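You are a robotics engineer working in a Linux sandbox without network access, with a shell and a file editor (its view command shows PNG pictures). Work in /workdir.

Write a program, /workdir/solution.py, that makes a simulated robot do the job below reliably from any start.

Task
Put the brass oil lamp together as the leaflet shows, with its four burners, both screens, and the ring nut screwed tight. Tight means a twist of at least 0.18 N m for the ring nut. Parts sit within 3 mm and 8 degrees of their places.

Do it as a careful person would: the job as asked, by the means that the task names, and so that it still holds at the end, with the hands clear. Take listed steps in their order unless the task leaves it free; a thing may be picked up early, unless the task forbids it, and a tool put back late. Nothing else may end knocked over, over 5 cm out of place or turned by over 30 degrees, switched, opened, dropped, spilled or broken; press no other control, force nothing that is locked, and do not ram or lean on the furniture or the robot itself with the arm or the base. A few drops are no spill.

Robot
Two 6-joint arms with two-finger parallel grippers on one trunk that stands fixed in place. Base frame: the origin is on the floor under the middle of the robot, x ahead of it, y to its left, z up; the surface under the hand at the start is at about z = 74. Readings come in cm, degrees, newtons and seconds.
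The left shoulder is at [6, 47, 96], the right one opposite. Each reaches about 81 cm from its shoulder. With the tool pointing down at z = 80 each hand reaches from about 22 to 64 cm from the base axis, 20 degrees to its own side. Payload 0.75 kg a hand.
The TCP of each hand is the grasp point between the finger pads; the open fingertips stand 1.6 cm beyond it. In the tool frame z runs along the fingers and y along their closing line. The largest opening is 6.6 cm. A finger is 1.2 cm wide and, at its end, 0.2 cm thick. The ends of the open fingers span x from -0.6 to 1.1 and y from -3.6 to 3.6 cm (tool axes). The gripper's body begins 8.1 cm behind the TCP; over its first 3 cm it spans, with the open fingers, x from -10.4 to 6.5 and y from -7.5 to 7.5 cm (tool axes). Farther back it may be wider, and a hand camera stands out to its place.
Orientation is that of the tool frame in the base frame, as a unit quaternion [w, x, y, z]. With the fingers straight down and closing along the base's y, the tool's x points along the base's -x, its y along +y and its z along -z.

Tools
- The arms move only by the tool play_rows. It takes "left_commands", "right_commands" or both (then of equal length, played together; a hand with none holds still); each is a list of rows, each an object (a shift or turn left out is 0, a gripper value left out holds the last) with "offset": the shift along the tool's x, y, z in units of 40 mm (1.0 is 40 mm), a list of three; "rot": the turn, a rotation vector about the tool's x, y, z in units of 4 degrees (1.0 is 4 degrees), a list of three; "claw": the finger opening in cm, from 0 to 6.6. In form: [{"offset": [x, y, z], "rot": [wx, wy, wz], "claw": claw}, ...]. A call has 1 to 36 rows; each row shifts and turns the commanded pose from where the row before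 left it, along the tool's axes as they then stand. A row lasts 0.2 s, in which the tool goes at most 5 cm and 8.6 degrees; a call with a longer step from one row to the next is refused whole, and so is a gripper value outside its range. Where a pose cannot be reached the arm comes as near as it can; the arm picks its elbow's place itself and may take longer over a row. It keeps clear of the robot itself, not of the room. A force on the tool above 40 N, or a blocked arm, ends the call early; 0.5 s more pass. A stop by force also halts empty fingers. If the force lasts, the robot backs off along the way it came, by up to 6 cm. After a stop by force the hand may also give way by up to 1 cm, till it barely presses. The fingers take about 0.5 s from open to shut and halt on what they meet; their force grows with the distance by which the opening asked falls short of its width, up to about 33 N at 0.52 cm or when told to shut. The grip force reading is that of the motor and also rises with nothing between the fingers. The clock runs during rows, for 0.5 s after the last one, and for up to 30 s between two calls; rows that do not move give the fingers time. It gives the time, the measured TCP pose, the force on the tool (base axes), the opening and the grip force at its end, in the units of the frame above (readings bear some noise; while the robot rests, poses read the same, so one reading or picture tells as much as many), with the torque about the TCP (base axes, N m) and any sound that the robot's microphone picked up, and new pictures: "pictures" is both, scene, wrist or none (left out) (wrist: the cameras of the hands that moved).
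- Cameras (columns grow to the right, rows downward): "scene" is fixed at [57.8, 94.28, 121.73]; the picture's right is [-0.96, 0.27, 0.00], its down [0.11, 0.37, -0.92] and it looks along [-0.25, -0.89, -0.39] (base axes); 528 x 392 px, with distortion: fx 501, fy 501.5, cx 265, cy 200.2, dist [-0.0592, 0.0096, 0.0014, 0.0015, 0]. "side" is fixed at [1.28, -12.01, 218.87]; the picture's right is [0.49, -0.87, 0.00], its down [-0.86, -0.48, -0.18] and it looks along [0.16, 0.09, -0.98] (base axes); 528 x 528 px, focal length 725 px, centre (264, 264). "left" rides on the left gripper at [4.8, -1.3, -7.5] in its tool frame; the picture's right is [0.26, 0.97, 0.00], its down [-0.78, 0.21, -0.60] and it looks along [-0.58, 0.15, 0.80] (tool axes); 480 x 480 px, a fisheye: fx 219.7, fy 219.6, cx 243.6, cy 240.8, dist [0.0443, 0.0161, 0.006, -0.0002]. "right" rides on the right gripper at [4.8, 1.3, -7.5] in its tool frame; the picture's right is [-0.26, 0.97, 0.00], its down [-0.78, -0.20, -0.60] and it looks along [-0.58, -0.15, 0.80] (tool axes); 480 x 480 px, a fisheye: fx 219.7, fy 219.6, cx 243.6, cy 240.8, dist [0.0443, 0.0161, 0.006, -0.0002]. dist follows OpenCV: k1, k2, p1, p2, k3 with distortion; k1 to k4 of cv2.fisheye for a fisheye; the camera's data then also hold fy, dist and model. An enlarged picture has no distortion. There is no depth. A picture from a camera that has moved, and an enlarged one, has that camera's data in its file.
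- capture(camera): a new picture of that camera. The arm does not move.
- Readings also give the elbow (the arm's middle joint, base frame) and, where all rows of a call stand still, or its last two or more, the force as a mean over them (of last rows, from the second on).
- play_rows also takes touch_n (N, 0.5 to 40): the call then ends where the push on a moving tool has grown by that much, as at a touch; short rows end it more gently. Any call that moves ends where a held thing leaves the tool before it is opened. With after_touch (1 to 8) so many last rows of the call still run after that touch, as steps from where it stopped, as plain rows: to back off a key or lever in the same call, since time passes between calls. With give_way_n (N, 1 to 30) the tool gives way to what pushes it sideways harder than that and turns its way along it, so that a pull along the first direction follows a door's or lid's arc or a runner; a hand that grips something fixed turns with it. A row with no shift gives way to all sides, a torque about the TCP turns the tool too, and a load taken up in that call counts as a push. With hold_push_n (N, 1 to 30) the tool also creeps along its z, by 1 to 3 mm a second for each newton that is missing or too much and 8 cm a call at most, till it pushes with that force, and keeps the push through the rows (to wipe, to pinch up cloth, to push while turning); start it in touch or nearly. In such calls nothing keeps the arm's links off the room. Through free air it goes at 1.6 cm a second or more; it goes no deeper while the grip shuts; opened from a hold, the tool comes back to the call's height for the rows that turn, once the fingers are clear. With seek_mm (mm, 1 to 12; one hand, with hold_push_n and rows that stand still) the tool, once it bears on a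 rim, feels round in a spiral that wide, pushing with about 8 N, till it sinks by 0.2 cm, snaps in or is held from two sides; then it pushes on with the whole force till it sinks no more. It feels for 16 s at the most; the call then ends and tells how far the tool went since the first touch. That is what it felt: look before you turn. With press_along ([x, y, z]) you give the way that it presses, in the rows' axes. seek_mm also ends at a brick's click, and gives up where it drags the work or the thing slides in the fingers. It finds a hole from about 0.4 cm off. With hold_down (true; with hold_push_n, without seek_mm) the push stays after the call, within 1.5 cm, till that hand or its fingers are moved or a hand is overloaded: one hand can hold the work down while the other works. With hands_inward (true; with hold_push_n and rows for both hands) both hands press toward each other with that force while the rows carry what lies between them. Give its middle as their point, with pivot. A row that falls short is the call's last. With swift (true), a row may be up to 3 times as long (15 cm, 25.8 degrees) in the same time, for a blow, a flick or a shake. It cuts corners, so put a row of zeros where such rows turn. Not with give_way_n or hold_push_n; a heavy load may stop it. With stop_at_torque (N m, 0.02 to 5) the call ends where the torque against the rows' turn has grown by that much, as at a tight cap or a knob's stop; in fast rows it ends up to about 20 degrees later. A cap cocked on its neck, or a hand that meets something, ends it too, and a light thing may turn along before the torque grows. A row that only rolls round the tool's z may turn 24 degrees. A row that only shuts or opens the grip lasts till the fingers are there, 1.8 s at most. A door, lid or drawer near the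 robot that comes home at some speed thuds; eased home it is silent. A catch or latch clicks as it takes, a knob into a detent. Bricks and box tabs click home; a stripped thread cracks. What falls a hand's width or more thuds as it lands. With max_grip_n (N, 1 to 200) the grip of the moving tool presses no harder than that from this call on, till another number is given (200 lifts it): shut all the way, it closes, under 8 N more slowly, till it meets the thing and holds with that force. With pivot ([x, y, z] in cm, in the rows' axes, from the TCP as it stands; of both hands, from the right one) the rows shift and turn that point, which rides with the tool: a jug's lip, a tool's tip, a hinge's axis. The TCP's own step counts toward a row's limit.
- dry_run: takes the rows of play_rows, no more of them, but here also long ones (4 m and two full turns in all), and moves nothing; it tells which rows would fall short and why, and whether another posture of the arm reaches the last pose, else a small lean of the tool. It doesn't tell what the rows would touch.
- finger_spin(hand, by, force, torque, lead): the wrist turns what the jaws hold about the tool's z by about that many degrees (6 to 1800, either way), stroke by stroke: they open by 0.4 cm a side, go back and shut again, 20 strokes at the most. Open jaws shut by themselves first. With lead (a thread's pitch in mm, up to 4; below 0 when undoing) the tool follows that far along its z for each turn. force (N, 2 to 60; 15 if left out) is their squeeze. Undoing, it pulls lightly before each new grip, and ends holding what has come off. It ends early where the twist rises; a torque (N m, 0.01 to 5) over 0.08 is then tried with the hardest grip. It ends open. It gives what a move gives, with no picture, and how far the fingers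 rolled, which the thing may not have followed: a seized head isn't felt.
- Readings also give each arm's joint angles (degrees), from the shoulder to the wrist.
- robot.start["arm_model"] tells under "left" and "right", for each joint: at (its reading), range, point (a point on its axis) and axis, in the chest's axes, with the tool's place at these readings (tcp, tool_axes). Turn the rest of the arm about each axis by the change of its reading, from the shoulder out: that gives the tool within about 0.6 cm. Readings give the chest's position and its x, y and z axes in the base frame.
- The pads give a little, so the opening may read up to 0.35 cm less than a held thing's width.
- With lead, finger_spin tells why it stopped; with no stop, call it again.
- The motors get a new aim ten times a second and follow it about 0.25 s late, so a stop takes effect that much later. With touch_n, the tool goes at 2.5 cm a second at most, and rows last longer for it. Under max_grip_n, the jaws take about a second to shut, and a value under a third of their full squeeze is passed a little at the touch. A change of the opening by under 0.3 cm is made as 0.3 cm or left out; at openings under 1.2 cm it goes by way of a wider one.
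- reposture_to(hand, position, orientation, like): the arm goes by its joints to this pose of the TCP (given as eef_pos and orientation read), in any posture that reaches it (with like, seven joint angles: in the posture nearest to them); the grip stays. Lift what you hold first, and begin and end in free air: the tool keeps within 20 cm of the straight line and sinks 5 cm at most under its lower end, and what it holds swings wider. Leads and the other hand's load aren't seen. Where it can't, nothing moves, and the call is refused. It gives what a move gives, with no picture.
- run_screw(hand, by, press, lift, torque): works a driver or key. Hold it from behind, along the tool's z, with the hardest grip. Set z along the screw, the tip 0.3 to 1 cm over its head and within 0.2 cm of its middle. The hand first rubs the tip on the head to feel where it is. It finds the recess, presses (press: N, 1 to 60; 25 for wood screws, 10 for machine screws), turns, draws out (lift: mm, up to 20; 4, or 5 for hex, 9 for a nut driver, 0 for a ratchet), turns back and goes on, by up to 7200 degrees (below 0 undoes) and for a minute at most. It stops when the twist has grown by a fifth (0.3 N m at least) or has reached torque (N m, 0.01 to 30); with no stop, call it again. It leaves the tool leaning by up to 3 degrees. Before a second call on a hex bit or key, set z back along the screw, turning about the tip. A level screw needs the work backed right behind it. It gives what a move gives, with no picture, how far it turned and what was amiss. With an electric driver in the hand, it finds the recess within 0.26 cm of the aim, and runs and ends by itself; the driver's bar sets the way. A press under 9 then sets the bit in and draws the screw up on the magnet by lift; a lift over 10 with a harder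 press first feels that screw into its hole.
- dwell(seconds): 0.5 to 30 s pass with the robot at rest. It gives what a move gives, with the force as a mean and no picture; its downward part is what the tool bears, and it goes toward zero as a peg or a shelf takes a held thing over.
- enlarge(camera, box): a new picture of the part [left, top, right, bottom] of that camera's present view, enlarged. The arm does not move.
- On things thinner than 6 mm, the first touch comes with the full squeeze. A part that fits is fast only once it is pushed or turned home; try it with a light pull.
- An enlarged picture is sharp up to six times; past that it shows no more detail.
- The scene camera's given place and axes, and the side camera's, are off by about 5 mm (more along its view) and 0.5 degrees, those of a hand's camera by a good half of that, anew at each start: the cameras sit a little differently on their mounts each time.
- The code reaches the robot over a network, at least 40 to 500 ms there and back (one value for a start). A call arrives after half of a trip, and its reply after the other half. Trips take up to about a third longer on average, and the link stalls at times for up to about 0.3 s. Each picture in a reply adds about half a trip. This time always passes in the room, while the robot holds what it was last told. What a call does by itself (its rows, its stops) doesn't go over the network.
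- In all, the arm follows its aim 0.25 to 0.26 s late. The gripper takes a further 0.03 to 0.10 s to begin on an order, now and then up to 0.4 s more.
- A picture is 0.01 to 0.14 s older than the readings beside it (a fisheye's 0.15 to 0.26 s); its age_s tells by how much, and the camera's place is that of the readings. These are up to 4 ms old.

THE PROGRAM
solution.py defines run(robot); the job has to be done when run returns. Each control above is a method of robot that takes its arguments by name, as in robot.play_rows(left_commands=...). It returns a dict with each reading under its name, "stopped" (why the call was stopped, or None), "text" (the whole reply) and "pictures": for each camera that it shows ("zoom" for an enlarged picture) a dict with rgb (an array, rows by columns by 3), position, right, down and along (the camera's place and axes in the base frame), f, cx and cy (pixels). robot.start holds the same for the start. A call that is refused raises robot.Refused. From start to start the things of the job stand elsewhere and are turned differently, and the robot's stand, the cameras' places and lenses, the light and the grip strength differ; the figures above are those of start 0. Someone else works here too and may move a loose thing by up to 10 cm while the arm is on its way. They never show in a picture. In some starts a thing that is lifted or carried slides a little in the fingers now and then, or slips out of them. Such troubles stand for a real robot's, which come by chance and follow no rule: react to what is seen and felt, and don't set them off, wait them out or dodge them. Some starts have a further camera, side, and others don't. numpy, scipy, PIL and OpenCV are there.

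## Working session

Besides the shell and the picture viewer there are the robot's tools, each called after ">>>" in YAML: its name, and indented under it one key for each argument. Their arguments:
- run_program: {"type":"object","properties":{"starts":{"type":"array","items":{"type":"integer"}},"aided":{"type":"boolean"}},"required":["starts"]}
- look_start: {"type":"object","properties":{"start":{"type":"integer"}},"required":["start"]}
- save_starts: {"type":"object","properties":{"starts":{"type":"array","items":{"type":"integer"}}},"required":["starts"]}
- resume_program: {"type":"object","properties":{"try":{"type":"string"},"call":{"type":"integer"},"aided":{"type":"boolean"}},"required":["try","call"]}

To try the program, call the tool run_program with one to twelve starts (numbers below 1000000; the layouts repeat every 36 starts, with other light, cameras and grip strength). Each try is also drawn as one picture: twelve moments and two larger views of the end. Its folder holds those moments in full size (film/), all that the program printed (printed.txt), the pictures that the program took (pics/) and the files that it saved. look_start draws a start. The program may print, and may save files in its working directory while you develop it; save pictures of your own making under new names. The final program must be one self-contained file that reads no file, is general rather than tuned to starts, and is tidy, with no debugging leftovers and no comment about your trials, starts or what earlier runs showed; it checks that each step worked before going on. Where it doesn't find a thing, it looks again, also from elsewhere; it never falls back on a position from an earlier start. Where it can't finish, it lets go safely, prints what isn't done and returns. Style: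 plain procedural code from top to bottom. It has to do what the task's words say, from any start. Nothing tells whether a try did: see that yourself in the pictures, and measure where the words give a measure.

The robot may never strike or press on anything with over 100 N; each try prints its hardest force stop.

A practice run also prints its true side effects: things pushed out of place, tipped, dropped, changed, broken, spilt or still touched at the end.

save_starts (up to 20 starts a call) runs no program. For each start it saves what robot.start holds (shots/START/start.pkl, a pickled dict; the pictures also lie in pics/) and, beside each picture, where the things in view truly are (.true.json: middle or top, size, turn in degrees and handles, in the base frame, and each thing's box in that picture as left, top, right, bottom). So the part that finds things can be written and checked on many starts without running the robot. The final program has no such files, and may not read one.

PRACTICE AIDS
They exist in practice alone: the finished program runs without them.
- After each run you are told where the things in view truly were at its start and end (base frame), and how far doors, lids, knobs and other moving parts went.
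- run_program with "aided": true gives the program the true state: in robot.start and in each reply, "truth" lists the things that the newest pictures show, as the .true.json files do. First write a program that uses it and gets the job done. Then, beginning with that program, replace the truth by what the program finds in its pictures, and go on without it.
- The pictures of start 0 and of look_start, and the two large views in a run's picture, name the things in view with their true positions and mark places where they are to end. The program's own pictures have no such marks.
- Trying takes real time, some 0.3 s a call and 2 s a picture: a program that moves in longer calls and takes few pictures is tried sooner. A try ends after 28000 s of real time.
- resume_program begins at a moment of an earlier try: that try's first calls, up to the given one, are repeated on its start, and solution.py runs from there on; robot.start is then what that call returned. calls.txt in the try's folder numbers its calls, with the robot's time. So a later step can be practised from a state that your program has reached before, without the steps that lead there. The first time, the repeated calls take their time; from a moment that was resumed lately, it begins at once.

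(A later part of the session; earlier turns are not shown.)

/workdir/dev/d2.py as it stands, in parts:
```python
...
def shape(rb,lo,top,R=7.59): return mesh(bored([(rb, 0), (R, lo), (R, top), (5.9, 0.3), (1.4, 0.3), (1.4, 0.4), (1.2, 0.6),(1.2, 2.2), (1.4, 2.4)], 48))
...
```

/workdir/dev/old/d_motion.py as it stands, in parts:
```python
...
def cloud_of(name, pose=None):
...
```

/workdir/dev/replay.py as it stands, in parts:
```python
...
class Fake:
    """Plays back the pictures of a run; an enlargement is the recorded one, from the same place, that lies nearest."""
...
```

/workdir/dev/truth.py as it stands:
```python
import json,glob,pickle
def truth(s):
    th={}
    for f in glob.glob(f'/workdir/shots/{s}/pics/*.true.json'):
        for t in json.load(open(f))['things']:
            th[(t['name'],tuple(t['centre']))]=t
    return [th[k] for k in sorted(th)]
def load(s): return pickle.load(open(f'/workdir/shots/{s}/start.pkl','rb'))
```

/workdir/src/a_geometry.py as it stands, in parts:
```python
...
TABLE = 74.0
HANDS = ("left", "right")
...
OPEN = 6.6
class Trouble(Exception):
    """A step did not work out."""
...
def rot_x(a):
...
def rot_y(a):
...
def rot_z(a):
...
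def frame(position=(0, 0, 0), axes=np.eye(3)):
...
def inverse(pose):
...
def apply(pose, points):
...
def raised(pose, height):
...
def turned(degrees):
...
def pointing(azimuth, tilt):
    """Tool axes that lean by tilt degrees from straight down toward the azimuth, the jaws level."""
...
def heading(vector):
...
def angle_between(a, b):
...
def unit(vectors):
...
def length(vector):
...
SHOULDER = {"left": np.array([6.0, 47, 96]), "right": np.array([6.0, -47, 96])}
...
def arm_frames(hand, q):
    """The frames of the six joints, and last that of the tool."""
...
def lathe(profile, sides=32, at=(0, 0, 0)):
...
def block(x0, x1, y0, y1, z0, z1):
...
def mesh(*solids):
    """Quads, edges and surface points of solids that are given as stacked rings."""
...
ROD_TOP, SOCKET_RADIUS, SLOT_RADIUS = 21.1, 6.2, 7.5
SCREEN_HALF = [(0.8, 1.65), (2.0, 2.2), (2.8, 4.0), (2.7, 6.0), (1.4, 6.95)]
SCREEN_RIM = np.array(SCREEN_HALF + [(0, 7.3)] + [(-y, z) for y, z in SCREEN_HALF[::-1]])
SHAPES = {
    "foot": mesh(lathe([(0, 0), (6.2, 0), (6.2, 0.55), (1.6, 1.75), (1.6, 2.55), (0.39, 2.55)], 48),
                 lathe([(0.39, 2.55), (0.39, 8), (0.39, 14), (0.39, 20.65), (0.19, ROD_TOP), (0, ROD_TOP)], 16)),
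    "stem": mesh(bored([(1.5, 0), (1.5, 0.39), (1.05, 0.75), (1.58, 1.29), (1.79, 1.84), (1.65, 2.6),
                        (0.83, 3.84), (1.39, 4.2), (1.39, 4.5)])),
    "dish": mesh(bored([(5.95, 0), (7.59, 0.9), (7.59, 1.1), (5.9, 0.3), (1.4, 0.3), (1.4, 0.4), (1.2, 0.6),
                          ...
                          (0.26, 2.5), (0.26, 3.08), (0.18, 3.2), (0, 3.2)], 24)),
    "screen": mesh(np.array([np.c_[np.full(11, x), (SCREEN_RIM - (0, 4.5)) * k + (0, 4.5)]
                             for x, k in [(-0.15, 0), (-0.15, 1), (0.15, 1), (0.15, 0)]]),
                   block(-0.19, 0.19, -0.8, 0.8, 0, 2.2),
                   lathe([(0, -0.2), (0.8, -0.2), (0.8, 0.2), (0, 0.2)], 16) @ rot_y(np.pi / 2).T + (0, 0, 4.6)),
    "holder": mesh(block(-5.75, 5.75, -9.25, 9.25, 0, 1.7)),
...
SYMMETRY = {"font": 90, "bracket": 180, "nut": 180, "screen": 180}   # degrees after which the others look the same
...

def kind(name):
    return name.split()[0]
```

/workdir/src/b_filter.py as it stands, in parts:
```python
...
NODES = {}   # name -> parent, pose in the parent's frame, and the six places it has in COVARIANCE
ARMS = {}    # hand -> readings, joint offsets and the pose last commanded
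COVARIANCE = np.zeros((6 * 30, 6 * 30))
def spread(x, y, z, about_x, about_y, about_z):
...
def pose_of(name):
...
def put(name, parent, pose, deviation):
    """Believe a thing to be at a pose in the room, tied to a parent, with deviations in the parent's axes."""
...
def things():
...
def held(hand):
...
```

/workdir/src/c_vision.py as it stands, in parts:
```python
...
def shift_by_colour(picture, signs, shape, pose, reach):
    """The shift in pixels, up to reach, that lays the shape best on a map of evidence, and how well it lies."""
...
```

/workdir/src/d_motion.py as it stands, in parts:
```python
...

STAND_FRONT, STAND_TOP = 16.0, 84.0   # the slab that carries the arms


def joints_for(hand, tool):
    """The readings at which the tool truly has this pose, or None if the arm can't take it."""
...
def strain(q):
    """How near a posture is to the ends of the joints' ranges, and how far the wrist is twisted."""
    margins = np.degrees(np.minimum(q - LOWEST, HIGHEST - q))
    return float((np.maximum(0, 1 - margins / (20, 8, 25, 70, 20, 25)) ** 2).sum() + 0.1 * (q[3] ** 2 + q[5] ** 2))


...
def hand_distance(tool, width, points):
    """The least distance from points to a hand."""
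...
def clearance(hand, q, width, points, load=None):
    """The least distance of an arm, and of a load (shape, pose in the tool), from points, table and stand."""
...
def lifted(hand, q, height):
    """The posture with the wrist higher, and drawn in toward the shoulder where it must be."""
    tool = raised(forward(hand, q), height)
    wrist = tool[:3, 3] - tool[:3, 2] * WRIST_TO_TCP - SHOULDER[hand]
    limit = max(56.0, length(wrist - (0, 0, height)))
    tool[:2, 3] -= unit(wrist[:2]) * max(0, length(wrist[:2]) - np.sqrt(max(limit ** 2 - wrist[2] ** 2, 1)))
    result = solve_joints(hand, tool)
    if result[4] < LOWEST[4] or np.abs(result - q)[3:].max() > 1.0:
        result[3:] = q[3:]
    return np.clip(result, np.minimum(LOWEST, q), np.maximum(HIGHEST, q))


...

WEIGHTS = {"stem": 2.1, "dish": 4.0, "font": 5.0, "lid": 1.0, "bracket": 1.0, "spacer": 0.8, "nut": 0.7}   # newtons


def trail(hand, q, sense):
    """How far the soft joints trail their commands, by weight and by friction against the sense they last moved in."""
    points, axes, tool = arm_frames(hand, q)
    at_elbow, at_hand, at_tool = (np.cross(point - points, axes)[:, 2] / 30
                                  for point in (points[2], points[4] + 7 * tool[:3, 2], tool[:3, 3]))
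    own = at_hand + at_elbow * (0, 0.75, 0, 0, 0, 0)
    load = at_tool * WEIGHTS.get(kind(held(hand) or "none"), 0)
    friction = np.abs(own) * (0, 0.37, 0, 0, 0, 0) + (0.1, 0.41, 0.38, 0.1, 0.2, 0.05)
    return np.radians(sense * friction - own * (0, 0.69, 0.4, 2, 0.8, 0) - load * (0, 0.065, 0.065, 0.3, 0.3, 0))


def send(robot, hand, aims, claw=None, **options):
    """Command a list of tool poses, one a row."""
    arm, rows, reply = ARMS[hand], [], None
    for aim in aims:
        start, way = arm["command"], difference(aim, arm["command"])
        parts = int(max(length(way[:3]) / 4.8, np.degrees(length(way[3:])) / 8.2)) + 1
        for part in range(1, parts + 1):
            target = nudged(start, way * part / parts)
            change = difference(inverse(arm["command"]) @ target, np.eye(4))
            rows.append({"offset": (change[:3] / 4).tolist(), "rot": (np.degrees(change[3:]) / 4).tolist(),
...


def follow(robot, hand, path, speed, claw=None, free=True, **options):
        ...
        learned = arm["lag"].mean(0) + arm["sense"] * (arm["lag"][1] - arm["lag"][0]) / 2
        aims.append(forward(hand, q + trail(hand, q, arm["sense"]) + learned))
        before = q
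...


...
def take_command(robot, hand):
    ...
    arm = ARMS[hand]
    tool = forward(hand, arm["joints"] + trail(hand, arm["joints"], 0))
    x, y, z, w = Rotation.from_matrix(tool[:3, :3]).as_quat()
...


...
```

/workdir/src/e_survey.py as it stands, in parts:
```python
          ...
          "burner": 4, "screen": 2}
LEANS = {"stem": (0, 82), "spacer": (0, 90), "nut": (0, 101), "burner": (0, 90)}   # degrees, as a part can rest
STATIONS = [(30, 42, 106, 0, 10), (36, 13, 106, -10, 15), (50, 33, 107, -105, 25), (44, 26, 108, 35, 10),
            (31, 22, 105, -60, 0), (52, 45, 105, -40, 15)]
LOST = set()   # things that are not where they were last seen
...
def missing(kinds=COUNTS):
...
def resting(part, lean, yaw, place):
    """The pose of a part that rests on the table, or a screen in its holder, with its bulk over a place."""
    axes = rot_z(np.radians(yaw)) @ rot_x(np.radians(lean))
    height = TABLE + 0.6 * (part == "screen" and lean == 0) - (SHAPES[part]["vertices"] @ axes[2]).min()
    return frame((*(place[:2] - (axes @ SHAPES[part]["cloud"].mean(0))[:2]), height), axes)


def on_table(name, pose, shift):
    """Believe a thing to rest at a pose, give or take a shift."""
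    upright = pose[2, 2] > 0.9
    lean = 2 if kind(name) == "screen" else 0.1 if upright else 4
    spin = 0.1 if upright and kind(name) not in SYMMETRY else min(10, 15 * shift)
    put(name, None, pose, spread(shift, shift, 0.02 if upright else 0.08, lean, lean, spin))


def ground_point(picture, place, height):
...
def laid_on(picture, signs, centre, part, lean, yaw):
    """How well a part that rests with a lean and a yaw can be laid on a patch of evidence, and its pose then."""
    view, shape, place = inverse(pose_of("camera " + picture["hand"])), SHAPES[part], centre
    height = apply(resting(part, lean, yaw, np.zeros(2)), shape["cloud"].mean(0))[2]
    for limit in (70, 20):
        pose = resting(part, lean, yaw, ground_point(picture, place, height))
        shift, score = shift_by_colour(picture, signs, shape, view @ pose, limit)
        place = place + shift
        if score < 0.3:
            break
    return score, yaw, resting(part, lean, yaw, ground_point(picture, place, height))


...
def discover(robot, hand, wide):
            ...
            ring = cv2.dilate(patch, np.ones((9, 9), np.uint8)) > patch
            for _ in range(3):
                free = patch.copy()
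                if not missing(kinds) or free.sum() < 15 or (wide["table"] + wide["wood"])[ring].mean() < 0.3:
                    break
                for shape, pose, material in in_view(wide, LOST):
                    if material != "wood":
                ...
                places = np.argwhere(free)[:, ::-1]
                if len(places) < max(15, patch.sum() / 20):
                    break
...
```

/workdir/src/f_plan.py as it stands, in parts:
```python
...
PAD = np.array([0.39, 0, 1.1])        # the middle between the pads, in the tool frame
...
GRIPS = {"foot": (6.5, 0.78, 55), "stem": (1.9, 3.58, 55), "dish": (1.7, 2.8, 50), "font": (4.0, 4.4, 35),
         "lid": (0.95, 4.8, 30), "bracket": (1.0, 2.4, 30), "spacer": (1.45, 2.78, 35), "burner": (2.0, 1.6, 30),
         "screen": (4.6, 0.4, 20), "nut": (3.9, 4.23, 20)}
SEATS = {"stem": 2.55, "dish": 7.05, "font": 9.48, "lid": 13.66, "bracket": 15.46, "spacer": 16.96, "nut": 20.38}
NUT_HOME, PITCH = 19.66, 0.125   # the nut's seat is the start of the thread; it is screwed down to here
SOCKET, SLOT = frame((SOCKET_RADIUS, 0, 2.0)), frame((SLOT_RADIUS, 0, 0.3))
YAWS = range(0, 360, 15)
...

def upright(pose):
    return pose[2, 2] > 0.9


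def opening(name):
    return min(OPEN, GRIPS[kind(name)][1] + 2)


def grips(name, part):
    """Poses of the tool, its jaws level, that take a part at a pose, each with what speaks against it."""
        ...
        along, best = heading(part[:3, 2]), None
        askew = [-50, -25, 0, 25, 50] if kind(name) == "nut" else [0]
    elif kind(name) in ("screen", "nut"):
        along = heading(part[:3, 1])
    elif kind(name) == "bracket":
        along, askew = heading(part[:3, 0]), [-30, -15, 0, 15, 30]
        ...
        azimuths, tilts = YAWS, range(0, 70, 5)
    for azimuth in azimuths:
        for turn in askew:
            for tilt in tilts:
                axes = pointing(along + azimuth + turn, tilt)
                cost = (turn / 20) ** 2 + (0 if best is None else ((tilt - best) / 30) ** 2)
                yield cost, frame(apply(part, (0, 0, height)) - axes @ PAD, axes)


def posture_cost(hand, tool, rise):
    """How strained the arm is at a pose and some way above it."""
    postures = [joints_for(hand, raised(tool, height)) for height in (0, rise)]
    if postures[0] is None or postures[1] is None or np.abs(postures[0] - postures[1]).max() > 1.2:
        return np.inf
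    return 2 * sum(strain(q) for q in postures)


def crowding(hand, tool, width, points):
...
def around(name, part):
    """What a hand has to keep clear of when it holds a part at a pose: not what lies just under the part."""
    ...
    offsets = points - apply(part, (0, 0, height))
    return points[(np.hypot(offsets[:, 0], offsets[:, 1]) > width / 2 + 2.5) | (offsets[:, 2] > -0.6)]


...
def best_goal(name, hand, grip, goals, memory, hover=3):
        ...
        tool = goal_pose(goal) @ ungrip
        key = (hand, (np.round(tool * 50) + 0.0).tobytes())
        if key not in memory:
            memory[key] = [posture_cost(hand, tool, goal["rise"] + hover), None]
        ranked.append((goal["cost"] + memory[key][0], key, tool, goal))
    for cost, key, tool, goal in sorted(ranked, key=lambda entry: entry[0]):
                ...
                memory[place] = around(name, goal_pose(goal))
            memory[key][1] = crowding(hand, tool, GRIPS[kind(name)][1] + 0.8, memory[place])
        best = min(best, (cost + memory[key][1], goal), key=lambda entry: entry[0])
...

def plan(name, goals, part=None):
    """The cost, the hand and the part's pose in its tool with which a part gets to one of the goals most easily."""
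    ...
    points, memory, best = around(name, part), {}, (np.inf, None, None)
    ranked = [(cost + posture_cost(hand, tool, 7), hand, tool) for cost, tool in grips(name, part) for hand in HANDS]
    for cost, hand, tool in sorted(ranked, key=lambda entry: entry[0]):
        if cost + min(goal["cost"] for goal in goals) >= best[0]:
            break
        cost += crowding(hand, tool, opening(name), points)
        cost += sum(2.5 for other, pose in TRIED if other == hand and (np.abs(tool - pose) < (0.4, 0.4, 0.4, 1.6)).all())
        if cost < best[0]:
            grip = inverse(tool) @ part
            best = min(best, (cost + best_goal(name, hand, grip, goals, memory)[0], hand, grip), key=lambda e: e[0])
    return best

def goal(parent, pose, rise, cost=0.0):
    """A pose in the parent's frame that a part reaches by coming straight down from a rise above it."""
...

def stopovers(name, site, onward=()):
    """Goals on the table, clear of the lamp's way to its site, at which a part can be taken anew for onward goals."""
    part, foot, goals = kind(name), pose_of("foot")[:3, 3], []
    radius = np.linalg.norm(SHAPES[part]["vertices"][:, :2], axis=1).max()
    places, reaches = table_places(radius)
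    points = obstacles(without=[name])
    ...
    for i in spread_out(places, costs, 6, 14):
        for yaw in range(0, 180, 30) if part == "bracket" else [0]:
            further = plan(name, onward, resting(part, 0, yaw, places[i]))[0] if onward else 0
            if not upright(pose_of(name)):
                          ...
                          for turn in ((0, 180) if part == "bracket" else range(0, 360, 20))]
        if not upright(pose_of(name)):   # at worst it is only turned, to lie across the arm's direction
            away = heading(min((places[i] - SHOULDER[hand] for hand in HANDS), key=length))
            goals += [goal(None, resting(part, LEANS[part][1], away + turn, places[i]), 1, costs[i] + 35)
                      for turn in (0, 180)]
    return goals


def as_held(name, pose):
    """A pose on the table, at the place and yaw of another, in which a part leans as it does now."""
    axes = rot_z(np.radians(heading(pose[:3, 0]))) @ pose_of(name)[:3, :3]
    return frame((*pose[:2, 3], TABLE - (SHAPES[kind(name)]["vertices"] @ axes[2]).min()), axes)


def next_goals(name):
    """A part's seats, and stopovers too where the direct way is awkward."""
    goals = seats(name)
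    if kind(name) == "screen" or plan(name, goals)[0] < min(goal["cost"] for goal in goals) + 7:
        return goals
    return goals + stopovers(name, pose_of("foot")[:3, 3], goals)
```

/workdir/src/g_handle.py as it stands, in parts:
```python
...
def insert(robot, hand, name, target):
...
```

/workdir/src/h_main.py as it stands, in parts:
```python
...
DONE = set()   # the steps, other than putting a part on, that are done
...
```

```bash
cd /workdir/dev; cat p1.py; cat > q1.py <<'E'
from replay import *
import time
def state(run,tag):
    F=Fake(run); n,a,c,l,calls,done=pickle.load(open(f'/workdir/runs/{run}/state_{tag}.pkl','rb'))
    NODES.clear();NODES.update(n);ARMS.update(a);COVARIANCE[:]=c;LOST.clear();LOST.update(l);DONE.update(done)
if __name__=='__main__':
    state(sys.argv[1],sys.argv[2]); name=sys.argv[3]
    for n in things(): print(n,pose_of(n)[:3,3],'%.0f %.0f'%(heading(pose_of(n)[:3,0]),np.degrees(np.arccos(min(1,pose_of(n)[2,2])))))
    part=pose_of(name); points=around(name,part); rows=[]
    for cost,tool in grips(name,part):
        for hand in HANDS:
            q=joints_for(hand,tool)
            if q is not None: rows.append((hand,round(heading(tool[:3,2])),round(angle_between(tool[:3,2],np.array([0,0,-1.]))),round(cost,1),round(posture_cost(hand,tool,7),1),round(hand_distance(tool,opening(name),points),2),round(clearance(hand,q,opening(name),points),2)))
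    for r in rows[:int(sys.argv[4]) if len(sys.argv)>4 else 40]: print(*r)
E
ls ../runs/027_start12/state*nut*; python q1.py 027_start12 21nut nut;  python - <<'E'
import sys; sys.path.insert(0,'/workdir/dev')
from lib import *
for k in ('oil font','drip dish','baluster stem','ring nut'):
    print(k,sorted([(round(min(np.hypot(*(np.array(t['centre'])-SHOULDER[h])[:2]) for h in HANDS)),s) for s in range(36) for t in truth(s) if t['name']==k])[-9:])
E
```

```text
from lib import *
import time
class R: pass
def setup(s):
    r=R(); r.start=load(s); begin(r); n={}
    for t in truth(s):
        k=KEY[t['name']]; n[k]=n.get(k,0)+1
        put(k+(' %d'%n[k] if k in('burner','screen') else ''),None,true_pose(t),np.zeros(6))
    put('table',None,frame((min(pose_of(n)[0,3]-{'dish':9,'foot':8}.get(n,3) for n in things() if n!='holder'),0,TABLE)),np.zeros(6))
    if 'leaflet' not in NODES: put('leaflet',None,frame((70,0,TABLE)),np.zeros(6))
    for h in HANDS: ARMS[h]['joints']=station(h,30,42,106,0,10)
def desc(tool): return "az%4.0f t%3.0f%s"%(heading(tool[:3,2]),angle_between(tool[:3,2],np.array([0,0,-1.])),'F' if tool[2,0]>0.01 else ' ')
def do(name,goals,out):
    c,h,g=plan(name,goals)
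    if h is None: out.append((name+' FAIL',99)); return False
    c2,t=best_goal(name,h,g,goals,{}); a=desc(pose_of(name)@inverse(g)); put(name,t['parent'],goal_pose(t),np.zeros(6)); c-=t['cost']
    out.append(("%s %s %.1f(%.1f)"%(name,h[0],c,c2-t['cost'])+('' if t['parent'] else ' @%.0f,%.0f%s'%(*goal_pose(t)[:2,3],'' if upright(goal_pose(t)) else 'L')),c if t['parent'] else 50)); return True
if __name__=="__main__":
  for s in map(int,sys.argv[1:]):
    setup(s); t0=time.time(); f0=pose_of('foot')[:2,3]; out=[]
    site,blockers=lamp_site()
    for name in blockers: do(name,stopovers(name,site),out)
    if length(site-pose_of('foot')[:3,3])>.1: do('foot',[goal(None,frame(site,pose_of('foot')[:3,:3]),0)],out)
    for name in ['stem','dish','font','burner 1','burner 2','burner 3','burner 4','lid','bracket','spacer','nut','screen 1','screen 2']:
        for k in range(4):
            if not do(name,next_goals(name),out) or NODES[name]['parent']: break
        else: out.append((name+' LOOP',99))
    print(s,f0.round(),'%.0fs'%(time.time()-t0),'; '.join(o for o,c in out if c>float(os.environ.get('C',6))),flush=True)
../runs/027_start12/state_21nut.pkl
../runs/027_start12/state_22nut.pkl
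../runs/027_start12/state_23nut.pkl
../runs/027_start12/state_24nut.pkl
../runs/027_start12/state_25nut.pkl
dish [34.86 -5.53 80.97] -149 0
bracket [34.9  -5.54 89.51] 136 0
spacer [34.86 -5.52 91.02] 76 0
burner 1 [34.71  0.63 85.43] 76 0
burner 2 [28.65 -5.71 85.45] 46 0
foot [34.87 -5.53 74.  ] 1 0
font [34.86 -5.55 83.45] 1 0
stem [34.86 -5.51 76.55] -89 0
lid [34.87 -5.57 87.67] -44 0
screen 1 [ 48.77 -23.96  74.59] 88 0
nut [64.05 -8.17 75.44] 33 101
burner 3 [41.04 -5.44 85.47] 91 0
burner 4 [ 35.   -11.76  85.43] 46 0
screen 2 [ 48.5  -30.02  74.6 ] 88 0
leaflet [72.2 -9.6 74. ] -6 0
holder [ 42.92 -26.58  74.  ] -94 0
oil font [(58, 22), (58, 33), (59, 5), (59, 21), (59, 24), (62, 7), (63, 16), (64, 6), (68, 12)]
drip dish [(34, 33), (35, 23), (36, 6), (36, 14), (36, 16), (38, 7), (38, 21), (39, 3), (39, 12)]
baluster stem [(54, 28), (55, 18), (55, 21), (56, 23), (57, 30), (60, 27), (61, 2), (64, 7), (70, 12)]
ring nut [(58, 31), (62, 15), (62, 27), (63, 6), (63, 14), (67, 11), (67, 16), (69, 2), (70, 12)]
```

```bash
cd /workdir/dev; grep -n "== TROUBLE\|STOPPED\|SOUND\|== work_on" ../runs/027_start13/log.txt | cut -c1-170 | head -20; ls ../runs/027_start13/state*; python q1.py 027_start13 06stem stem 70
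```

```text
1:   0.0 == work_on survey cpu 0
118:  74.5 == work_on foot cpu 25
151: 136.2 == work_on foot cpu 50
175: 186.8 == work_on foot cpu 78
178: 186.8 == work_on stem cpu 82
197: 214.4 STOPPED stopped in row 10 (right hand): the held thing left the tool; the commanded pose is now the measured one
198: 214.4 SOUND heard: thud
199: 214.4 SOUND heard: thud
202: 214.4 == TROUBLE the arm was stopped: stopped in row 10 (right hand): the held thing left the tool; the commanded pose is now the measured one
209: 218.3 == work_on stem cpu 86
234: 227.9 == work_on stem cpu 89
239: 227.9 == TROUBLE no hand can take the stem
247: 258.0 == work_on stem cpu 111
252: 258.0 == TROUBLE no hand can take the stem
260: 285.2 == work_on stem cpu 132
265: 285.2 == TROUBLE no hand can take the stem
273: 314.5 == work_on stem cpu 155
278: 314.5 == TROUBLE no hand can take the stem
286: 344.2 == work_on stem cpu 179
291: 344.2 == TROUBLE no hand can take the stem
../runs/027_start13/state_02foot.pkl
../runs/027_start13/state_03foot.pkl
../runs/027_start13/state_04foot.pkl
../runs/027_start13/state_05stem.pkl
../runs/027_start13/state_06stem.pkl
../runs/027_start13/state_07stem.pkl
../runs/027_start13/state_08stem.pkl
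../runs/027_start13/state_09stem.pkl
../runs/027_start13/state_10stem.pkl
../runs/027_start13/state_11stem.pkl
dish [33.44 51.   74.  ] -0 0
font [43.08 25.59 74.  ] -3 0
lid [59.9  41.61 74.  ] -0 0
nut [ 45.25 -21.91  75.51] 22 102
spacer [ 30.05 -22.59  74.  ] 0 0
burner 1 [ 35.12 -23.63  74.  ] -0 0
burner 2 [ 36.64 -18.55  74.  ] -0 0
screen 1 [ 42.16 -11.38  74.61] 89 0
foot [31.43  9.85 74.  ] -1 0
bracket [54.41  2.63 74.  ] 89 0
screen 2 [42.29 -5.31 74.58] 89 0
burner 3 [ 58.84 -13.05  74.  ] -0 0
stem [ 49.2  -12.11  91.23] -60 1
burner 4 [24.04 -5.14 74.  ] 0 0
leaflet [64.4  3.6 74. ] 4 0
holder [36.52 -8.1  74.  ] -92 0
right 0 0 3.4 inf 4.0 4.0
right 0 5 2.8 1.1 4.0 4.0
right 0 10 2.2 0.3 4.0 4.0
right 0 15 1.8 0.2 4.0 4.0
right 0 20 1.4 0.3 4.0 4.0
right 0 25 1.0 0.3 4.0 4.0
right 0 30 0.7 0.4 4.0 4.0
right 0 35 0.4 0.6 4.0 4.0
right 0 40 0.2 0.7 4.0 4.0
right 0 45 0.1 1.0 4.0 4.0
right 0 50 0.0 1.2 4.0 4.0
right 0 55 0.0 1.6 4.0 4.0
right 0 60 0.0 1.9 4.0 4.0
right 0 65 0.1 2.3 4.0 4.0
right 15 0 3.4 inf 4.0 4.0
right 15 5 2.8 0.7 4.0 4.0
right 15 10 2.2 0.1 4.0 4.0
right 15 15 1.8 0.1 4.0 4.0
right 15 20 1.4 0.1 4.0 4.0
right 15 25 1.0 0.1 4.0 4.0
right 15 30 0.7 0.2 4.0 4.0
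right 15 35 0.4 0.3 4.0 4.0
right 15 40 0.2 0.4 4.0 4.0
right 15 45 0.1 0.7 4.0 4.0
right 15 50 0.0 1.1 4.0 4.0
right 15 55 0.0 1.7 4.0 4.0
right 15 60 0.0 2.3 4.0 4.0
right 15 65 0.1 3.1 4.0 4.0
right 30 0 3.4 inf 4.0 4.0
right 30 5 2.8 0.6 4.0 4.0
right 30 10 2.2 0.0 4.0 4.0
right 30 15 1.8 0.0 4.0 4.0
right 30 20 1.4 0.0 4.0 4.0
right 30 25 1.0 0.0 4.0 4.0
right 30 30 0.7 0.0 4.0 4.0
right 30 35 0.4 0.0 4.0 4.0
right 30 40 0.2 0.3 4.0 4.0
right 30 45 0.1 1.3 4.0 4.0
right 30 60 0.0 inf 4.0 4.0
right 30 65 0.1 inf 4.0 4.0
right 45 0 3.4 inf 4.0 4.0
right 45 5 2.8 0.6 4.0 4.0
right 45 10 2.2 0.0 4.0 4.0
right 45 15 1.8 0.0 4.0 4.0
right 45 20 1.4 0.0 4.0 4.0
right 45 25 1.0 0.0 4.0 4.0
right 45 30 0.7 0.0 4.0 4.0
right 45 35 0.4 0.0 4.0 4.0
right 45 40 0.2 0.4 4.0 4.0
right 45 45 0.1 1.5 4.0 4.0
right 60 0 3.4 inf 4.0 4.0
right 60 5 2.8 0.7 4.0 4.0
right 60 10 2.2 0.1 4.0 4.0
right 60 15 1.8 0.1 4.0 4.0
right 60 20 1.4 0.1 4.0 4.0
right 60 25 1.0 0.1 4.0 4.0
right 60 30 0.7 0.2 4.0 4.0
right 60 35 0.4 0.2 4.0 4.0
right 60 40 0.2 0.4 4.0 4.0
right 60 45 0.1 0.7 4.0 4.0
right 60 50 0.0 1.3 4.0 4.0
right 60 55 0.0 2.0 4.0 4.0
right 60 60 0.0 2.8 4.0 4.0
right 60 65 0.1 3.7 4.0 4.0
right 75 0 3.4 inf 4.0 4.0
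right 75 5 2.8 1.0 4.0 4.0
right 75 10 2.2 0.2 4.0 4.0
right 75 15 1.8 0.2 4.0 4.0
right 75 20 1.4 0.3 4.0 4.0
right 75 25 1.0 0.3 4.0 4.0
```

```bash
cd /workdir/dev; python q1.py 027_start13 07stem stem 100 | grep -v "^[a-z]* [0-9]* *\[" | grep "^stem\|^left\|^right" | awk 'NR==1 || NR%2==0'; sed -n 190,236p ../runs/027_start13/log.txt | cut -c1-160 | grep -v " -> [a-r]"; ls ../runs/027_start13/pics | tail -5
```

```text
right 145 45 0.0 0.4 0.0 0.0
right 145 40 0.0 0.4 0.0 0.0
right 145 30 0.0 0.4 0.0 0.0
right 145 20 0.0 0.5 0.0 0.0
right 145 10 0.0 0.6 0.0 0.0
right -35 0 0.0 0.7 0.0 0.0
right -35 10 0.0 1.0 0.0 0.0
right -35 20 0.0 1.4 0.0 0.0
right -35 30 0.0 1.8 0.0 0.0
right -35 40 0.0 2.2 0.0 0.0
right -35 45 0.0 2.4 0.0 0.0
right -35 50 0.0 2.5 0.0 0.0
right -35 55 0.0 2.7 0.0 0.0
right -35 60 0.0 2.8 0.0 0.0
right -35 65 0.0 2.9 0.0 -0.3
right -35 45 0.0 0.6 0.0 0.0
right -35 40 0.0 0.6 0.0 0.0
right -35 30 0.0 0.7 0.0 0.0
right -35 20 0.0 0.8 0.0 0.0
right -35 10 0.0 1.0 0.0 0.0
right 145 0 0.0 1.2 0.0 0.0
right 145 10 0.0 1.6 0.0 0.0
right 145 20 0.0 1.9 0.0 0.0
right 145 30 0.0 2.1 0.0 0.0
right 145 40 0.0 2.3 0.0 0.0
right 145 50 0.0 2.5 0.0 0.0
right 145 60 0.0 2.6 0.0 0.0
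 204.4      -> stem at [ 51.39 -18.06  74.  ] moved [-0.01  0.   -0.  ] [0. 0. 0.] true [51.9, -18.2, 76.2] yaw -133.0 tilt 0 err [-0.51  0.14  0.05]
 206.1   move right call 119 [ 51.78 -18.67  77.3 ] az 120 tilt 55 miss [ 0.05 -0.02  0.05] 0.2 F [-15.3, -4.2, 5.3] w 5.58
 207.1   move right call 120 [ 51.74 -18.64  76.95] az 120 tilt 55 miss [0.01 0.01 0.05] 0.2 F [-12.6, -5.2, 4.7] w 5.58
 208.2   jaws right 0 -> 3.5 32.7 [-0.2, -1.5, 4.8]
 210.7   move right call 122 [ 51.73 -18.54  80.86] az 120 tilt 55 miss [-0.04  0.06 -0.02] 0.4 F [17.3, 5.5, -9.7] w 3.5
 210.7   fit f066 pic 72 right stem: e0.64 f0.73 s0.2 n231
 210.7      -> stem at [ 51.39 -17.94  77.96] moved [-0.01  0.02 -0.01] [ 0.17  0.11 -0.  ] true [51.9, -18.1, 80.2] yaw -133.0 tilt 0 err [-0.5   0.14  0.01]
 214.4 STOPPED stopped in row 10 (right hand): the held thing left the tool; the commanded pose is now the measured one
 214.4 SOUND heard: thud
 214.4 SOUND heard: thud
 214.4   move right call 124 [ 49.46 -12.67  94.14] az 119 tilt 54 miss [ 17.71 -21.93  -6.87] 1.7 F [-5.2, -0.9, -1.1] w 0.0
 214.4 < move TROUBLE the arm was stopped: stopped in row 10 (right hand): the held thing left the tool; the commanded pose is now the measured one
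 214.4 == TROUBLE the arm was stopped: stopped in row 10 (right hand): the held thing left the tool; the commanded pose is now the measured one
 214.4 > free_hand right
 215.4   jaws right 3 -> 2.99 0.1 [-6.9, -0.9, -0.3]
 215.4 > lose stem
 217.4   move right call 126 [ 51.17 -15.53  97.5 ] az 119 tilt 54 miss [ 0.12 -0.03  0.99] 1.3 F [-17.6, -4.6, -2.1] w 2.99
 217.4 > take_command right
 218.3 STATE 06stem call 127
 218.3 == work_on stem cpu 86
 218.3 > search
 223.9   move right call 128 [ 29.98 -41.85 105.82] az 1 tilt 10 miss [-0.01  0.14 -0.18] 0.4 F [7.3, 2.7, 4.6] w 6.6
 225.0   move left call 129 [ 29.97  42.04 105.84] az 0 tilt 10 miss [-0.03  0.04 -0.16] 0.1 F [-6.7, 0.6, -7.8] w 6.6
 225.0 > scan left
 225.0   fit f067 pic 74 left dish: e0.83 f0.99 s1.2 n243
 225.0   fit f068 pic 75 left font: e0.79 f0.98 s2.2 n240
 225.0   fit f069 pic 76 left lid: e0.82 f1.00 s2.0 n135
 227.9   move right call 134 [ 30.   -42.01 105.86] az -0 tilt 10 miss [ 0.   -0.01 -0.14] 0.1 F [1.5, 0.1, -5.3] w 6.6
 227.9 > scan right
 227.9   fit f070 pic 78 right screen 1: e0.81 f0.97 s0.5 n125
 227.9      -> screen 1 at [ 42.2  -11.38  74.61] moved [0.01 0.   0.  ] [-0.01 -0.09 -0.  ] true [42.8, -11.6, 78.2] yaw -91.0 tilt 0 err [-0.59  0.2   0.06]
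 227.9   fit f071 pic 79 right nut: e0.80 f0.98 s0.7 n199
 227.9   fit f072 pic 80 right spacer: e0.78 f0.98 s0.3 n121
 227.9      -> spacer at [ 30.09 -22.6   74.  ] moved [ 0.02 -0.01  0.  ] [ 0.  0. -0.] true [30.7, -22.8, 75.4] yaw 157.0 tilt 0 err [-0.61  0.2  -0.05]
 227.9   fit f073 pic 81 right burner 1: e0.79 f0.86 s0.4 n71
 227.9   fit f074 pic 82 right burner 2: e0.74 f0.85 s0.4 n61
 227.9   fit f075 pic 83 right stem guess: e0.67 f0.95 s1.6 n141
 227.9 STATE 07stem call 141
 227.9 == work_on stem cpu 89
 227.9 > move stem
 227.9 > grasp stem
164_zoom.png
192_side.json
192_side.png
193_scene.json
193_scene.png
```

```bash
cd /workdir/dev; python - <<'E'
import cv2,glob,numpy as np
fs=sorted(glob.glob('/workdir/runs/027_start13/f*stemguess.jpg'))[-3:]+glob.glob('/workdir/runs/027_start13/pics/*side.png')[-1:]
cv2.imwrite('g.png',np.hstack([cv2.resize(cv2.imread(f),(400,400)) for f in fs]))
E
```

```text
(no output)
```

View /workdir/dev/g.png

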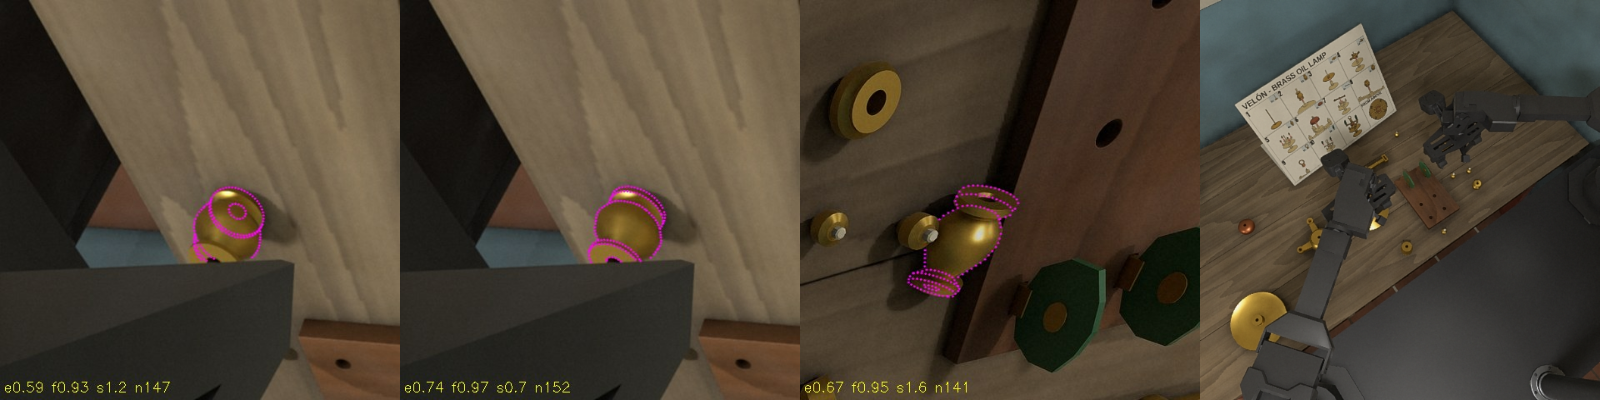

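```bash
cd /workdir/src; mkdir -p ../dev/old2; cp *.py ../dev/old2/; cat > /tmp/ed.py <<'E'
import sys
def rep(f, *pairs):
    f='/workdir/src/'+f; s=open(f).read()
    for a,b in zip(pairs[::2],pairs[1::2]):
        assert s.count(a)==1,(f,s.count(a),a)
        s=s.replace(a,b)
    open(f,'w').write(s)
E
cp /tmp/ed.py ../dev/ed.py; cd ../dev; python - <<'E'
from ed import rep
rep('a_geometry.py','''mesh(np.array([np.c_[np.full(11, x), (SCREEN_RIM - (0, 4.5)) * k + (0, 4.5)]
                             for x, k in [(-0.15, 0), (-0.15, 1), (0.15, 1), (0.15, 0)]]),
                   block(-0.19, 0.19, -0.8, 0.8, 0, 2.2),
                   lathe([(0, -0.2), (0.8, -0.2), (0.8, 0.2), (0, 0.2)], 16) @ rot_y(np.pi / 2).T + (0, 0, 4.6)),''',
'''mesh(np.array([np.insert((SCREEN_RIM - (0, 4.5)) * k + (0, 4.5), 1, y, axis=1)
                             for y, k in [(0.15, 0), (0.15, 1), (-0.15, 1), (-0.15, 0)]]),
                   block(-0.8, 0.8, -0.19, 0.19, 0, 2.2),
                   lathe([(0, -0.2), (0.8, -0.2), (0.8, 0.2), (0, 0.2)], 16) @ rot_x(np.pi / 2).T + (0, 0, 4.6)),''',
'[(-y, z) for y, z in SCREEN_HALF[::-1]]','[(-x, z) for x, z in SCREEN_HALF[::-1]]',
'''def kind(name):
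    return name.split()[0]
''','''def kind(name):
    return name.split()[0]


def upright(pose):
    return pose[2, 2] > 0.9


def bottom(part, pose):
    return apply(pose, SHAPES[part]["vertices"])[:, 2].min()
''')

rep('d_motion.py','''    return float((np.maximum(0, 1 - margins / (20, 8, 25, 70, 20, 25)) ** 2).sum() + 0.1 * (q[3] ** 2 + q[5] ** 2))
''','''    near, very_near = (np.maximum(0, 1 - margins / wanted) ** 2 for wanted in ((20, 8, 25, 70, 20, 25), 4))
    return float((near + 6 * very_near).sum() + 0.1 * (q[3] ** 2 + q[5] ** 2))


def trail(hand, q, sense, name):
    """How far the soft joints trail their commands, by weight and by friction against the sense they last moved in."""
    points, axes, tool = arm_frames(hand, q)
    at_elbow, at_hand, at_tool = (np.cross(point - points, axes)[:, 2] / 30
                                  for point in (points[2], points[4] + 7 * tool[:3, 2], tool[:3, 3]))
    own = at_hand + at_elbow * (0, 0.75, 0, 0, 0, 0)
    load = at_tool * WEIGHTS.get(name, 0)
    friction = np.abs(own) * (0, 0.37, 0, 0, 0, 0) + (0.1, 0.41, 0.38, 0.1, 0.2, 0.05)
    return np.radians(sense * friction - own * (0, 0.69, 0.4, 2, 0.8, 0) - load * (0, 0.065, 0.065, 0.3, 0.3, 0))


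def overreach(hand, q, name):
    """By how much an arm reaches too far to lift a part with ease. At about 5 cm its shoulder is too weak."""
    return max(0.0, (np.degrees(abs(trail(hand, q, -1, name)[1])) - 3.65) / 0.063)
''',
'''STAND_FRONT, STAND_TOP = 16.0, 84.0   # the slab that carries the arms
''','''STAND_FRONT, STAND_TOP = 16.0, 84.0   # the slab that carries the arms
WEIGHTS = {"stem": 2.1, "dish": 4.0, "font": 5.0, "lid": 1.0, "bracket": 1.0, "spacer": 0.8, "nut": 0.7}   # newtons
''',
'''WEIGHTS = {"stem": 2.1, "dish": 4.0, "font": 5.0, "lid": 1.0, "bracket": 1.0, "spacer": 0.8, "nut": 0.7}   # newtons


def trail(hand, q, sense):
    """How far the soft joints trail their commands, by weight and by friction against the sense they last moved in."""
    points, axes, tool = arm_frames(hand, q)
    at_elbow, at_hand, at_tool = (np.cross(point - points, axes)[:, 2] / 30
                                  for point in (points[2], points[4] + 7 * tool[:3, 2], tool[:3, 3]))
    own = at_hand + at_elbow * (0, 0.75, 0, 0, 0, 0)
    load = at_tool * WEIGHTS.get(kind(held(hand) or "none"), 0)
    friction = np.abs(own) * (0, 0.37, 0, 0, 0, 0) + (0.1, 0.41, 0.38, 0.1, 0.2, 0.05)
    return np.radians(sense * friction - own * (0, 0.69, 0.4, 2, 0.8, 0) - load * (0, 0.065, 0.065, 0.3, 0.3, 0))


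def send''','def send',
'trail(hand, q, arm["sense"])','trail(hand, q, arm["sense"], held(hand))',
'trail(hand, arm["joints"], 0)','trail(hand, arm["joints"], 0, held(hand))',
'''    tool[:2, 3] -= unit(wrist[:2]) * max(0, length(wrist[:2]) - np.sqrt(max(limit ** 2 - wrist[2] ** 2, 1)))
''','''    for_weight = min(overreach(hand, q, held(hand)) - max(0, 4 - height), 10 * height)
    for_length = length(wrist[:2]) - np.sqrt(max(limit ** 2 - wrist[2] ** 2, 1))
    tool[:2, 3] -= unit(wrist[:2]) * max(0, for_weight, for_length)
''')

rep('e_survey.py','''"burner": (0, 90)}   # degrees, as a part can rest
STATIONS = [(30, 42, 106, 0, 10), (36, 13, 106, -10, 15), (50, 33, 107, -105, 25), (44, 26, 108, 35, 10),
            (31, 22, 105, -60, 0), (52, 45, 105, -40, 15)]''','''"burner": (0, 90), "screen": (0, 90)}   # as parts rest
STATIONS = [(30, 42, 106, 0, 10), (36, 13, 106, -10, 15), (50, 33, 107, -105, 25), (38, 26, 106, 0, -20),
            (44, 26, 106, -150, -20), (34, 34, 106, -90, -20), (44, 26, 108, 35, 10), (52, 45, 105, -40, 15)]''',
'''    """The pose of a part that rests on the table, or a screen in its holder, with its bulk over a place."""
    axes = rot_z(np.radians(yaw)) @ rot_x(np.radians(lean))
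    height = TABLE + 0.6 * (part == "screen" and lean == 0) - (SHAPES[part]["vertices"] @ axes[2]).min()
''','''    """The pose of a part that rests, leaning by some degrees, on the table or on or in the holder, over a place."""
    axes = rot_z(np.radians(yaw)) @ rot_x(np.radians(lean))
    on_holder = "holder" in NODES and (np.abs(apply(inverse(pose_of("holder")), (*place[:2], 0))[:2]) < (5.75, 9.25)).all()
    height = TABLE + (0.6 if part == "screen" and lean == 0 else 1.7 * on_holder) - bottom(part, frame(axes=axes))
''',
'''    upright = pose[2, 2] > 0.9
    lean = 2 if kind(name) == "screen" else 0.1 if upright else 4
    spin = 0.1 if upright and kind(name) not in SYMMETRY else min(10, 15 * shift)
    put(name, None, pose, spread(shift, shift, 0.02 if upright else 0.08, lean, lean, spin))
''','''    lean = 4 if not upright(pose) else 2 if kind(name) == "screen" else 0.1
    spin = 0.1 if upright(pose) and kind(name) not in SYMMETRY else min(10, 15 * shift)
    put(name, None, pose, spread(shift, shift, 0.02 if upright(pose) else 0.08, lean, lean, spin))
''',
'''    view, shape, place = inverse(pose_of("camera " + picture["hand"])), SHAPES[part], centre
    height = apply(resting(part, lean, yaw, np.zeros(2)), shape["cloud"].mean(0))[2]
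    for limit in (70, 20):
        pose = resting(part, lean, yaw, ground_point(picture, place, height))
        shift, score = shift_by_colour(picture, signs, shape, view @ pose, limit)
        place = place + shift
        if score < 0.3:
            break
    return score, yaw, resting(part, lean, yaw, ground_point(picture, place, height))
''','''    def under(place, pose):
        return resting(part, lean, yaw, ground_point(picture, place, apply(pose, SHAPES[part]["cloud"].mean(0))[2]))

    view = inverse(pose_of("camera " + picture["hand"]))
    pose = under(centre, resting(part, lean, yaw, ground_point(picture, centre, TABLE + 2)))
    for limit in (70, 20):
        shift, score = shift_by_colour(picture, signs, SHAPES[part], view @ pose, limit)
        centre = centre + shift
        pose = under(centre, pose)
        if score < 0.3:
            break
    return score, yaw, pose
''',
'''            for _ in range(3):
                free = patch.copy()
                if not missing(kinds) or free.sum() < 15 or (wide["table"] + wide["wood"])[ring].mean() < 0.3:
                    break
''','''            if patch.sum() < 15 or (wide["table"] + wide["wood"])[ring].mean() < 0.3 or wide["paper"][ring].mean() > 0.4:
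                continue
            for _ in range(3):
                free = patch.copy()
''',
'''                if len(places) < max(15, patch.sum() / 20):''','''                if not missing(kinds) or len(places) < max(15, patch.sum() / 20):''')

rep('f_plan.py','''SEATS = {''','''# A part that has fallen over may also be taken lengthwise, the nut by its ring's wall: the height and width for that.
LENGTHWISE = {"stem": (2.25, 4.5), "spacer": (1.35, 2.7), "burner": (1.6, 3.2), "nut": (5.67, 0.69)}
SCREEN_WIDTH = 5.55
SEATS = {''',
'frame((SLOT_RADIUS, 0, 0.3))','frame((SLOT_RADIUS, 0, 0.3)) @ turned(90)',
'''def upright(pose):
    return pose[2, 2] > 0.9


def opening(name):
    return min(OPEN, GRIPS[kind(name)][1] + 2)
''','''def girth(name, grip):
    """How wide a part is between the pads when it has this pose in the tool."""
    if abs(grip[1, 2]) > 0.9:
        return LENGTHWISE[kind(name)][1]
    return SCREEN_WIDTH if kind(name) == "screen" and abs(grip[1, 0]) > 0.7 else GRIPS[kind(name)][1]


def opening(name, part, grip):
    return min(OPEN, girth(name, grip) + (2 if upright(part) or name == "nut" and girth(name, grip) > 1 else 1.3))
''',
'''        askew = [-50, -25, 0, 25, 50] if kind(name) == "nut" else [0]
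    elif kind(name) in ("screen", "nut"):
        along = heading(part[:3, 1])
''','''        askew = [0] + [90] * (kind(name) in LENGTHWISE) + [-50, -25, 25, 50] * (name == "nut")
    elif kind(name) in ("screen", "nut"):
        along = heading(part[:3, 1 if name == "nut" else 0])
''',
'''    for azimuth in azimuths:
        for turn in askew:
            for tilt in tilts:
                axes = pointing(along + azimuth + turn, tilt)
                cost = (turn / 20) ** 2 + (0 if best is None else ((tilt - best) / 30) ** 2)
                yield cost, frame(apply(part, (0, 0, height)) - axes @ PAD, axes)


def posture_cost(hand, tool, rise):
    """How strained the arm is at a pose and some way above it."""
''','''    floor = bottom(kind(name), part) - 0.15
    for azimuth in azimuths:
        for turn in askew:
            spot = apply(part, (0, 0, LENGTHWISE[kind(name)][0] if turn == 90 else height))
            for tilt in tilts:
                axes = pointing(along + azimuth + turn, tilt)
                tips = spot[2] - 0.5 * np.abs(axes[2]).sum()
                cost = min(8, (turn / 20) ** 2) + (0 if best is None else ((tilt - best) / 30) ** 2)
                yield cost, raised(frame(spot - axes @ PAD, axes), max(0, floor - tips))


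def posture_cost(hand, tool, rise, name):
    """How strained the arm is with a part at a pose and some way above it."""
''',
'''    return 2 * sum(strain(q) for q in postures)
''','''    return 2 * sum(strain(q) for q in postures) + ((overreach(hand, postures[0], name) / 2) ** 2 if name in HEAVY else 0)
''',
'''    return points[(np.hypot(offsets[:, 0], offsets[:, 1]) > width / 2 + 2.5) | (offsets[:, 2] > -0.6)]
''','''    under = (offsets[:, 2] < -0.6) | (points[:, 2] < bottom(kind(name), part) + 0.15)
    return points[~under | (np.hypot(offsets[:, 0], offsets[:, 1]) > (width / 2 + 2.5 if upright(part) else 6))]
''',
'''        key = (hand, (np.round(tool * 50) + 0.0).tobytes())
        if key not in memory:
            memory[key] = [posture_cost(hand, tool, goal["rise"] + hover), None]
''','''        if abs(tool[2, 1]) > 0.5:   # one finger would lie under the part
            continue
        key = (hand, (np.round(tool * 50) + 0.0).tobytes())
        if key not in memory:
            memory[key] = [posture_cost(hand, tool, goal["rise"] + hover, name), None]
''',
'GRIPS[kind(name)][1] + 0.8, memory[place])','min(OPEN, girth(name, grip) + 0.8), memory[place])',
'''    ranked = [(cost + posture_cost(hand, tool, 7), hand, tool) for cost, tool in grips(name, part) for hand in HANDS]
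''','''    ranked = [(cost + posture_cost(hand, tool, 7, name), hand, tool) for cost, tool in grips(name, part) for hand in HANDS]
''',
'''        cost += crowding(hand, tool, opening(name), points)
''','''        grip = inverse(tool) @ part
        cost += crowding(hand, tool, opening(name, part, grip), points)
''',
'''            grip = inverse(tool) @ part
            best =''','''            best =''',
'def stopovers(name, site, onward=()):','def stopovers(name, site, onward=(), lying=False):',
'''    radius = np.linalg.norm(SHAPES[part]["vertices"][:, :2], axis=1).max()
''','''    lying = part in LEANS and (lying or not upright(pose_of(name)))
    radius = SHAPES[part]["radius"] if lying else np.linalg.norm(SHAPES[part]["vertices"][:, :2], axis=1).max()
''',
'''        for yaw in range(0, 180, 30) if part == "bracket" else [0]:
''','''        for yaw in {"bracket": range(0, 180, 30), "screen": []}.get(part, [0]):
''',
'''        if not upright(pose_of(name)):   # at worst it is only turned, to lie across the arm's direction
            away = heading(min((places[i] - SHOULDER[hand] for hand in HANDS), key=length))
            goals += [goal(None, resting(part, LEANS[part][1], away + turn, places[i]), 1, costs[i] + 35)
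                      for turn in (0, 180)]
    return goals


def as_held(name, pose):
    """A pose on the table, at the place and yaw of another, in which a part leans as it does now."""
    axes = rot_z(np.radians(heading(pose[:3, 0]))) @ pose_of(name)[:3, :3]
    return frame((*pose[:2, 3], TABLE - (SHAPES[kind(name)]["vertices"] @ axes[2]).min()), axes)
''','''        away = heading(min((places[i] - SHOULDER[hand] for hand in HANDS), key=length))
        for turn in range(0, 360, 45) if lying else []:   # at worst it is only laid down, best across the arm's direction
            poses = [resting(part, side * LEANS[part][1], away + turn + 90 * (1 - side), places[i]) for side in (1, -1)]
            further = min(40, plan(name, onward, poses[0])[0]) + 10 if part == "screen" and onward else 35 + turn % 180 / 15
            goals += [goal(None, pose, 1, costs[i] + further) for pose in poses]
    return goals


def as_held(name, pose):
    """A pose on the table, at the place and yaw of another, in which a part leans as it does now."""
    axes = rot_z(np.radians(heading(pose[:3, 0]))) @ pose_of(name)[:3, :3]
    return frame((*pose[:2, 3], TABLE - bottom(kind(name), frame(axes=axes))), axes)
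''',
'''    if kind(name) == "screen" or plan(name, goals)[0] < min(goal["cost"] for goal in goals) + 7:
        return goals
    return goals + stopovers(name, pose_of("foot")[:3, 3], goals)
''','''    if plan(name, goals)[0] < min(goal["cost"] for goal in goals) + 7:
        return goals
    return goals + stopovers(name, pose_of("foot")[:3, 3], goals)


def in_the_way(name):
    """The nearest loose part that hems another in and can be moved aside, with the goals for it."""
    points = cloud_of(name)[::8, None]
    gaps = {other: np.linalg.norm(points - cloud_of(other)[::8], axis=2).min()
            for other in loose_things() if other not in (name, "foot")}
    for other in sorted(gaps, key=gaps.get):
        goals = stopovers(other, pose_of("foot")[:3, 3]) if gaps[other] < 6 else []
        if goals and plan(other, goals)[1] is not None:
            return other, goals
    raise Trouble("no hand can take the " + name)
''')
rep('d_motion.py','''"nut": 0.7}   # newtons
''','''"nut": 0.7}   # newtons
HEAVY = ("stem", "dish", "font")
''')
E
```

```text
(no output)
```

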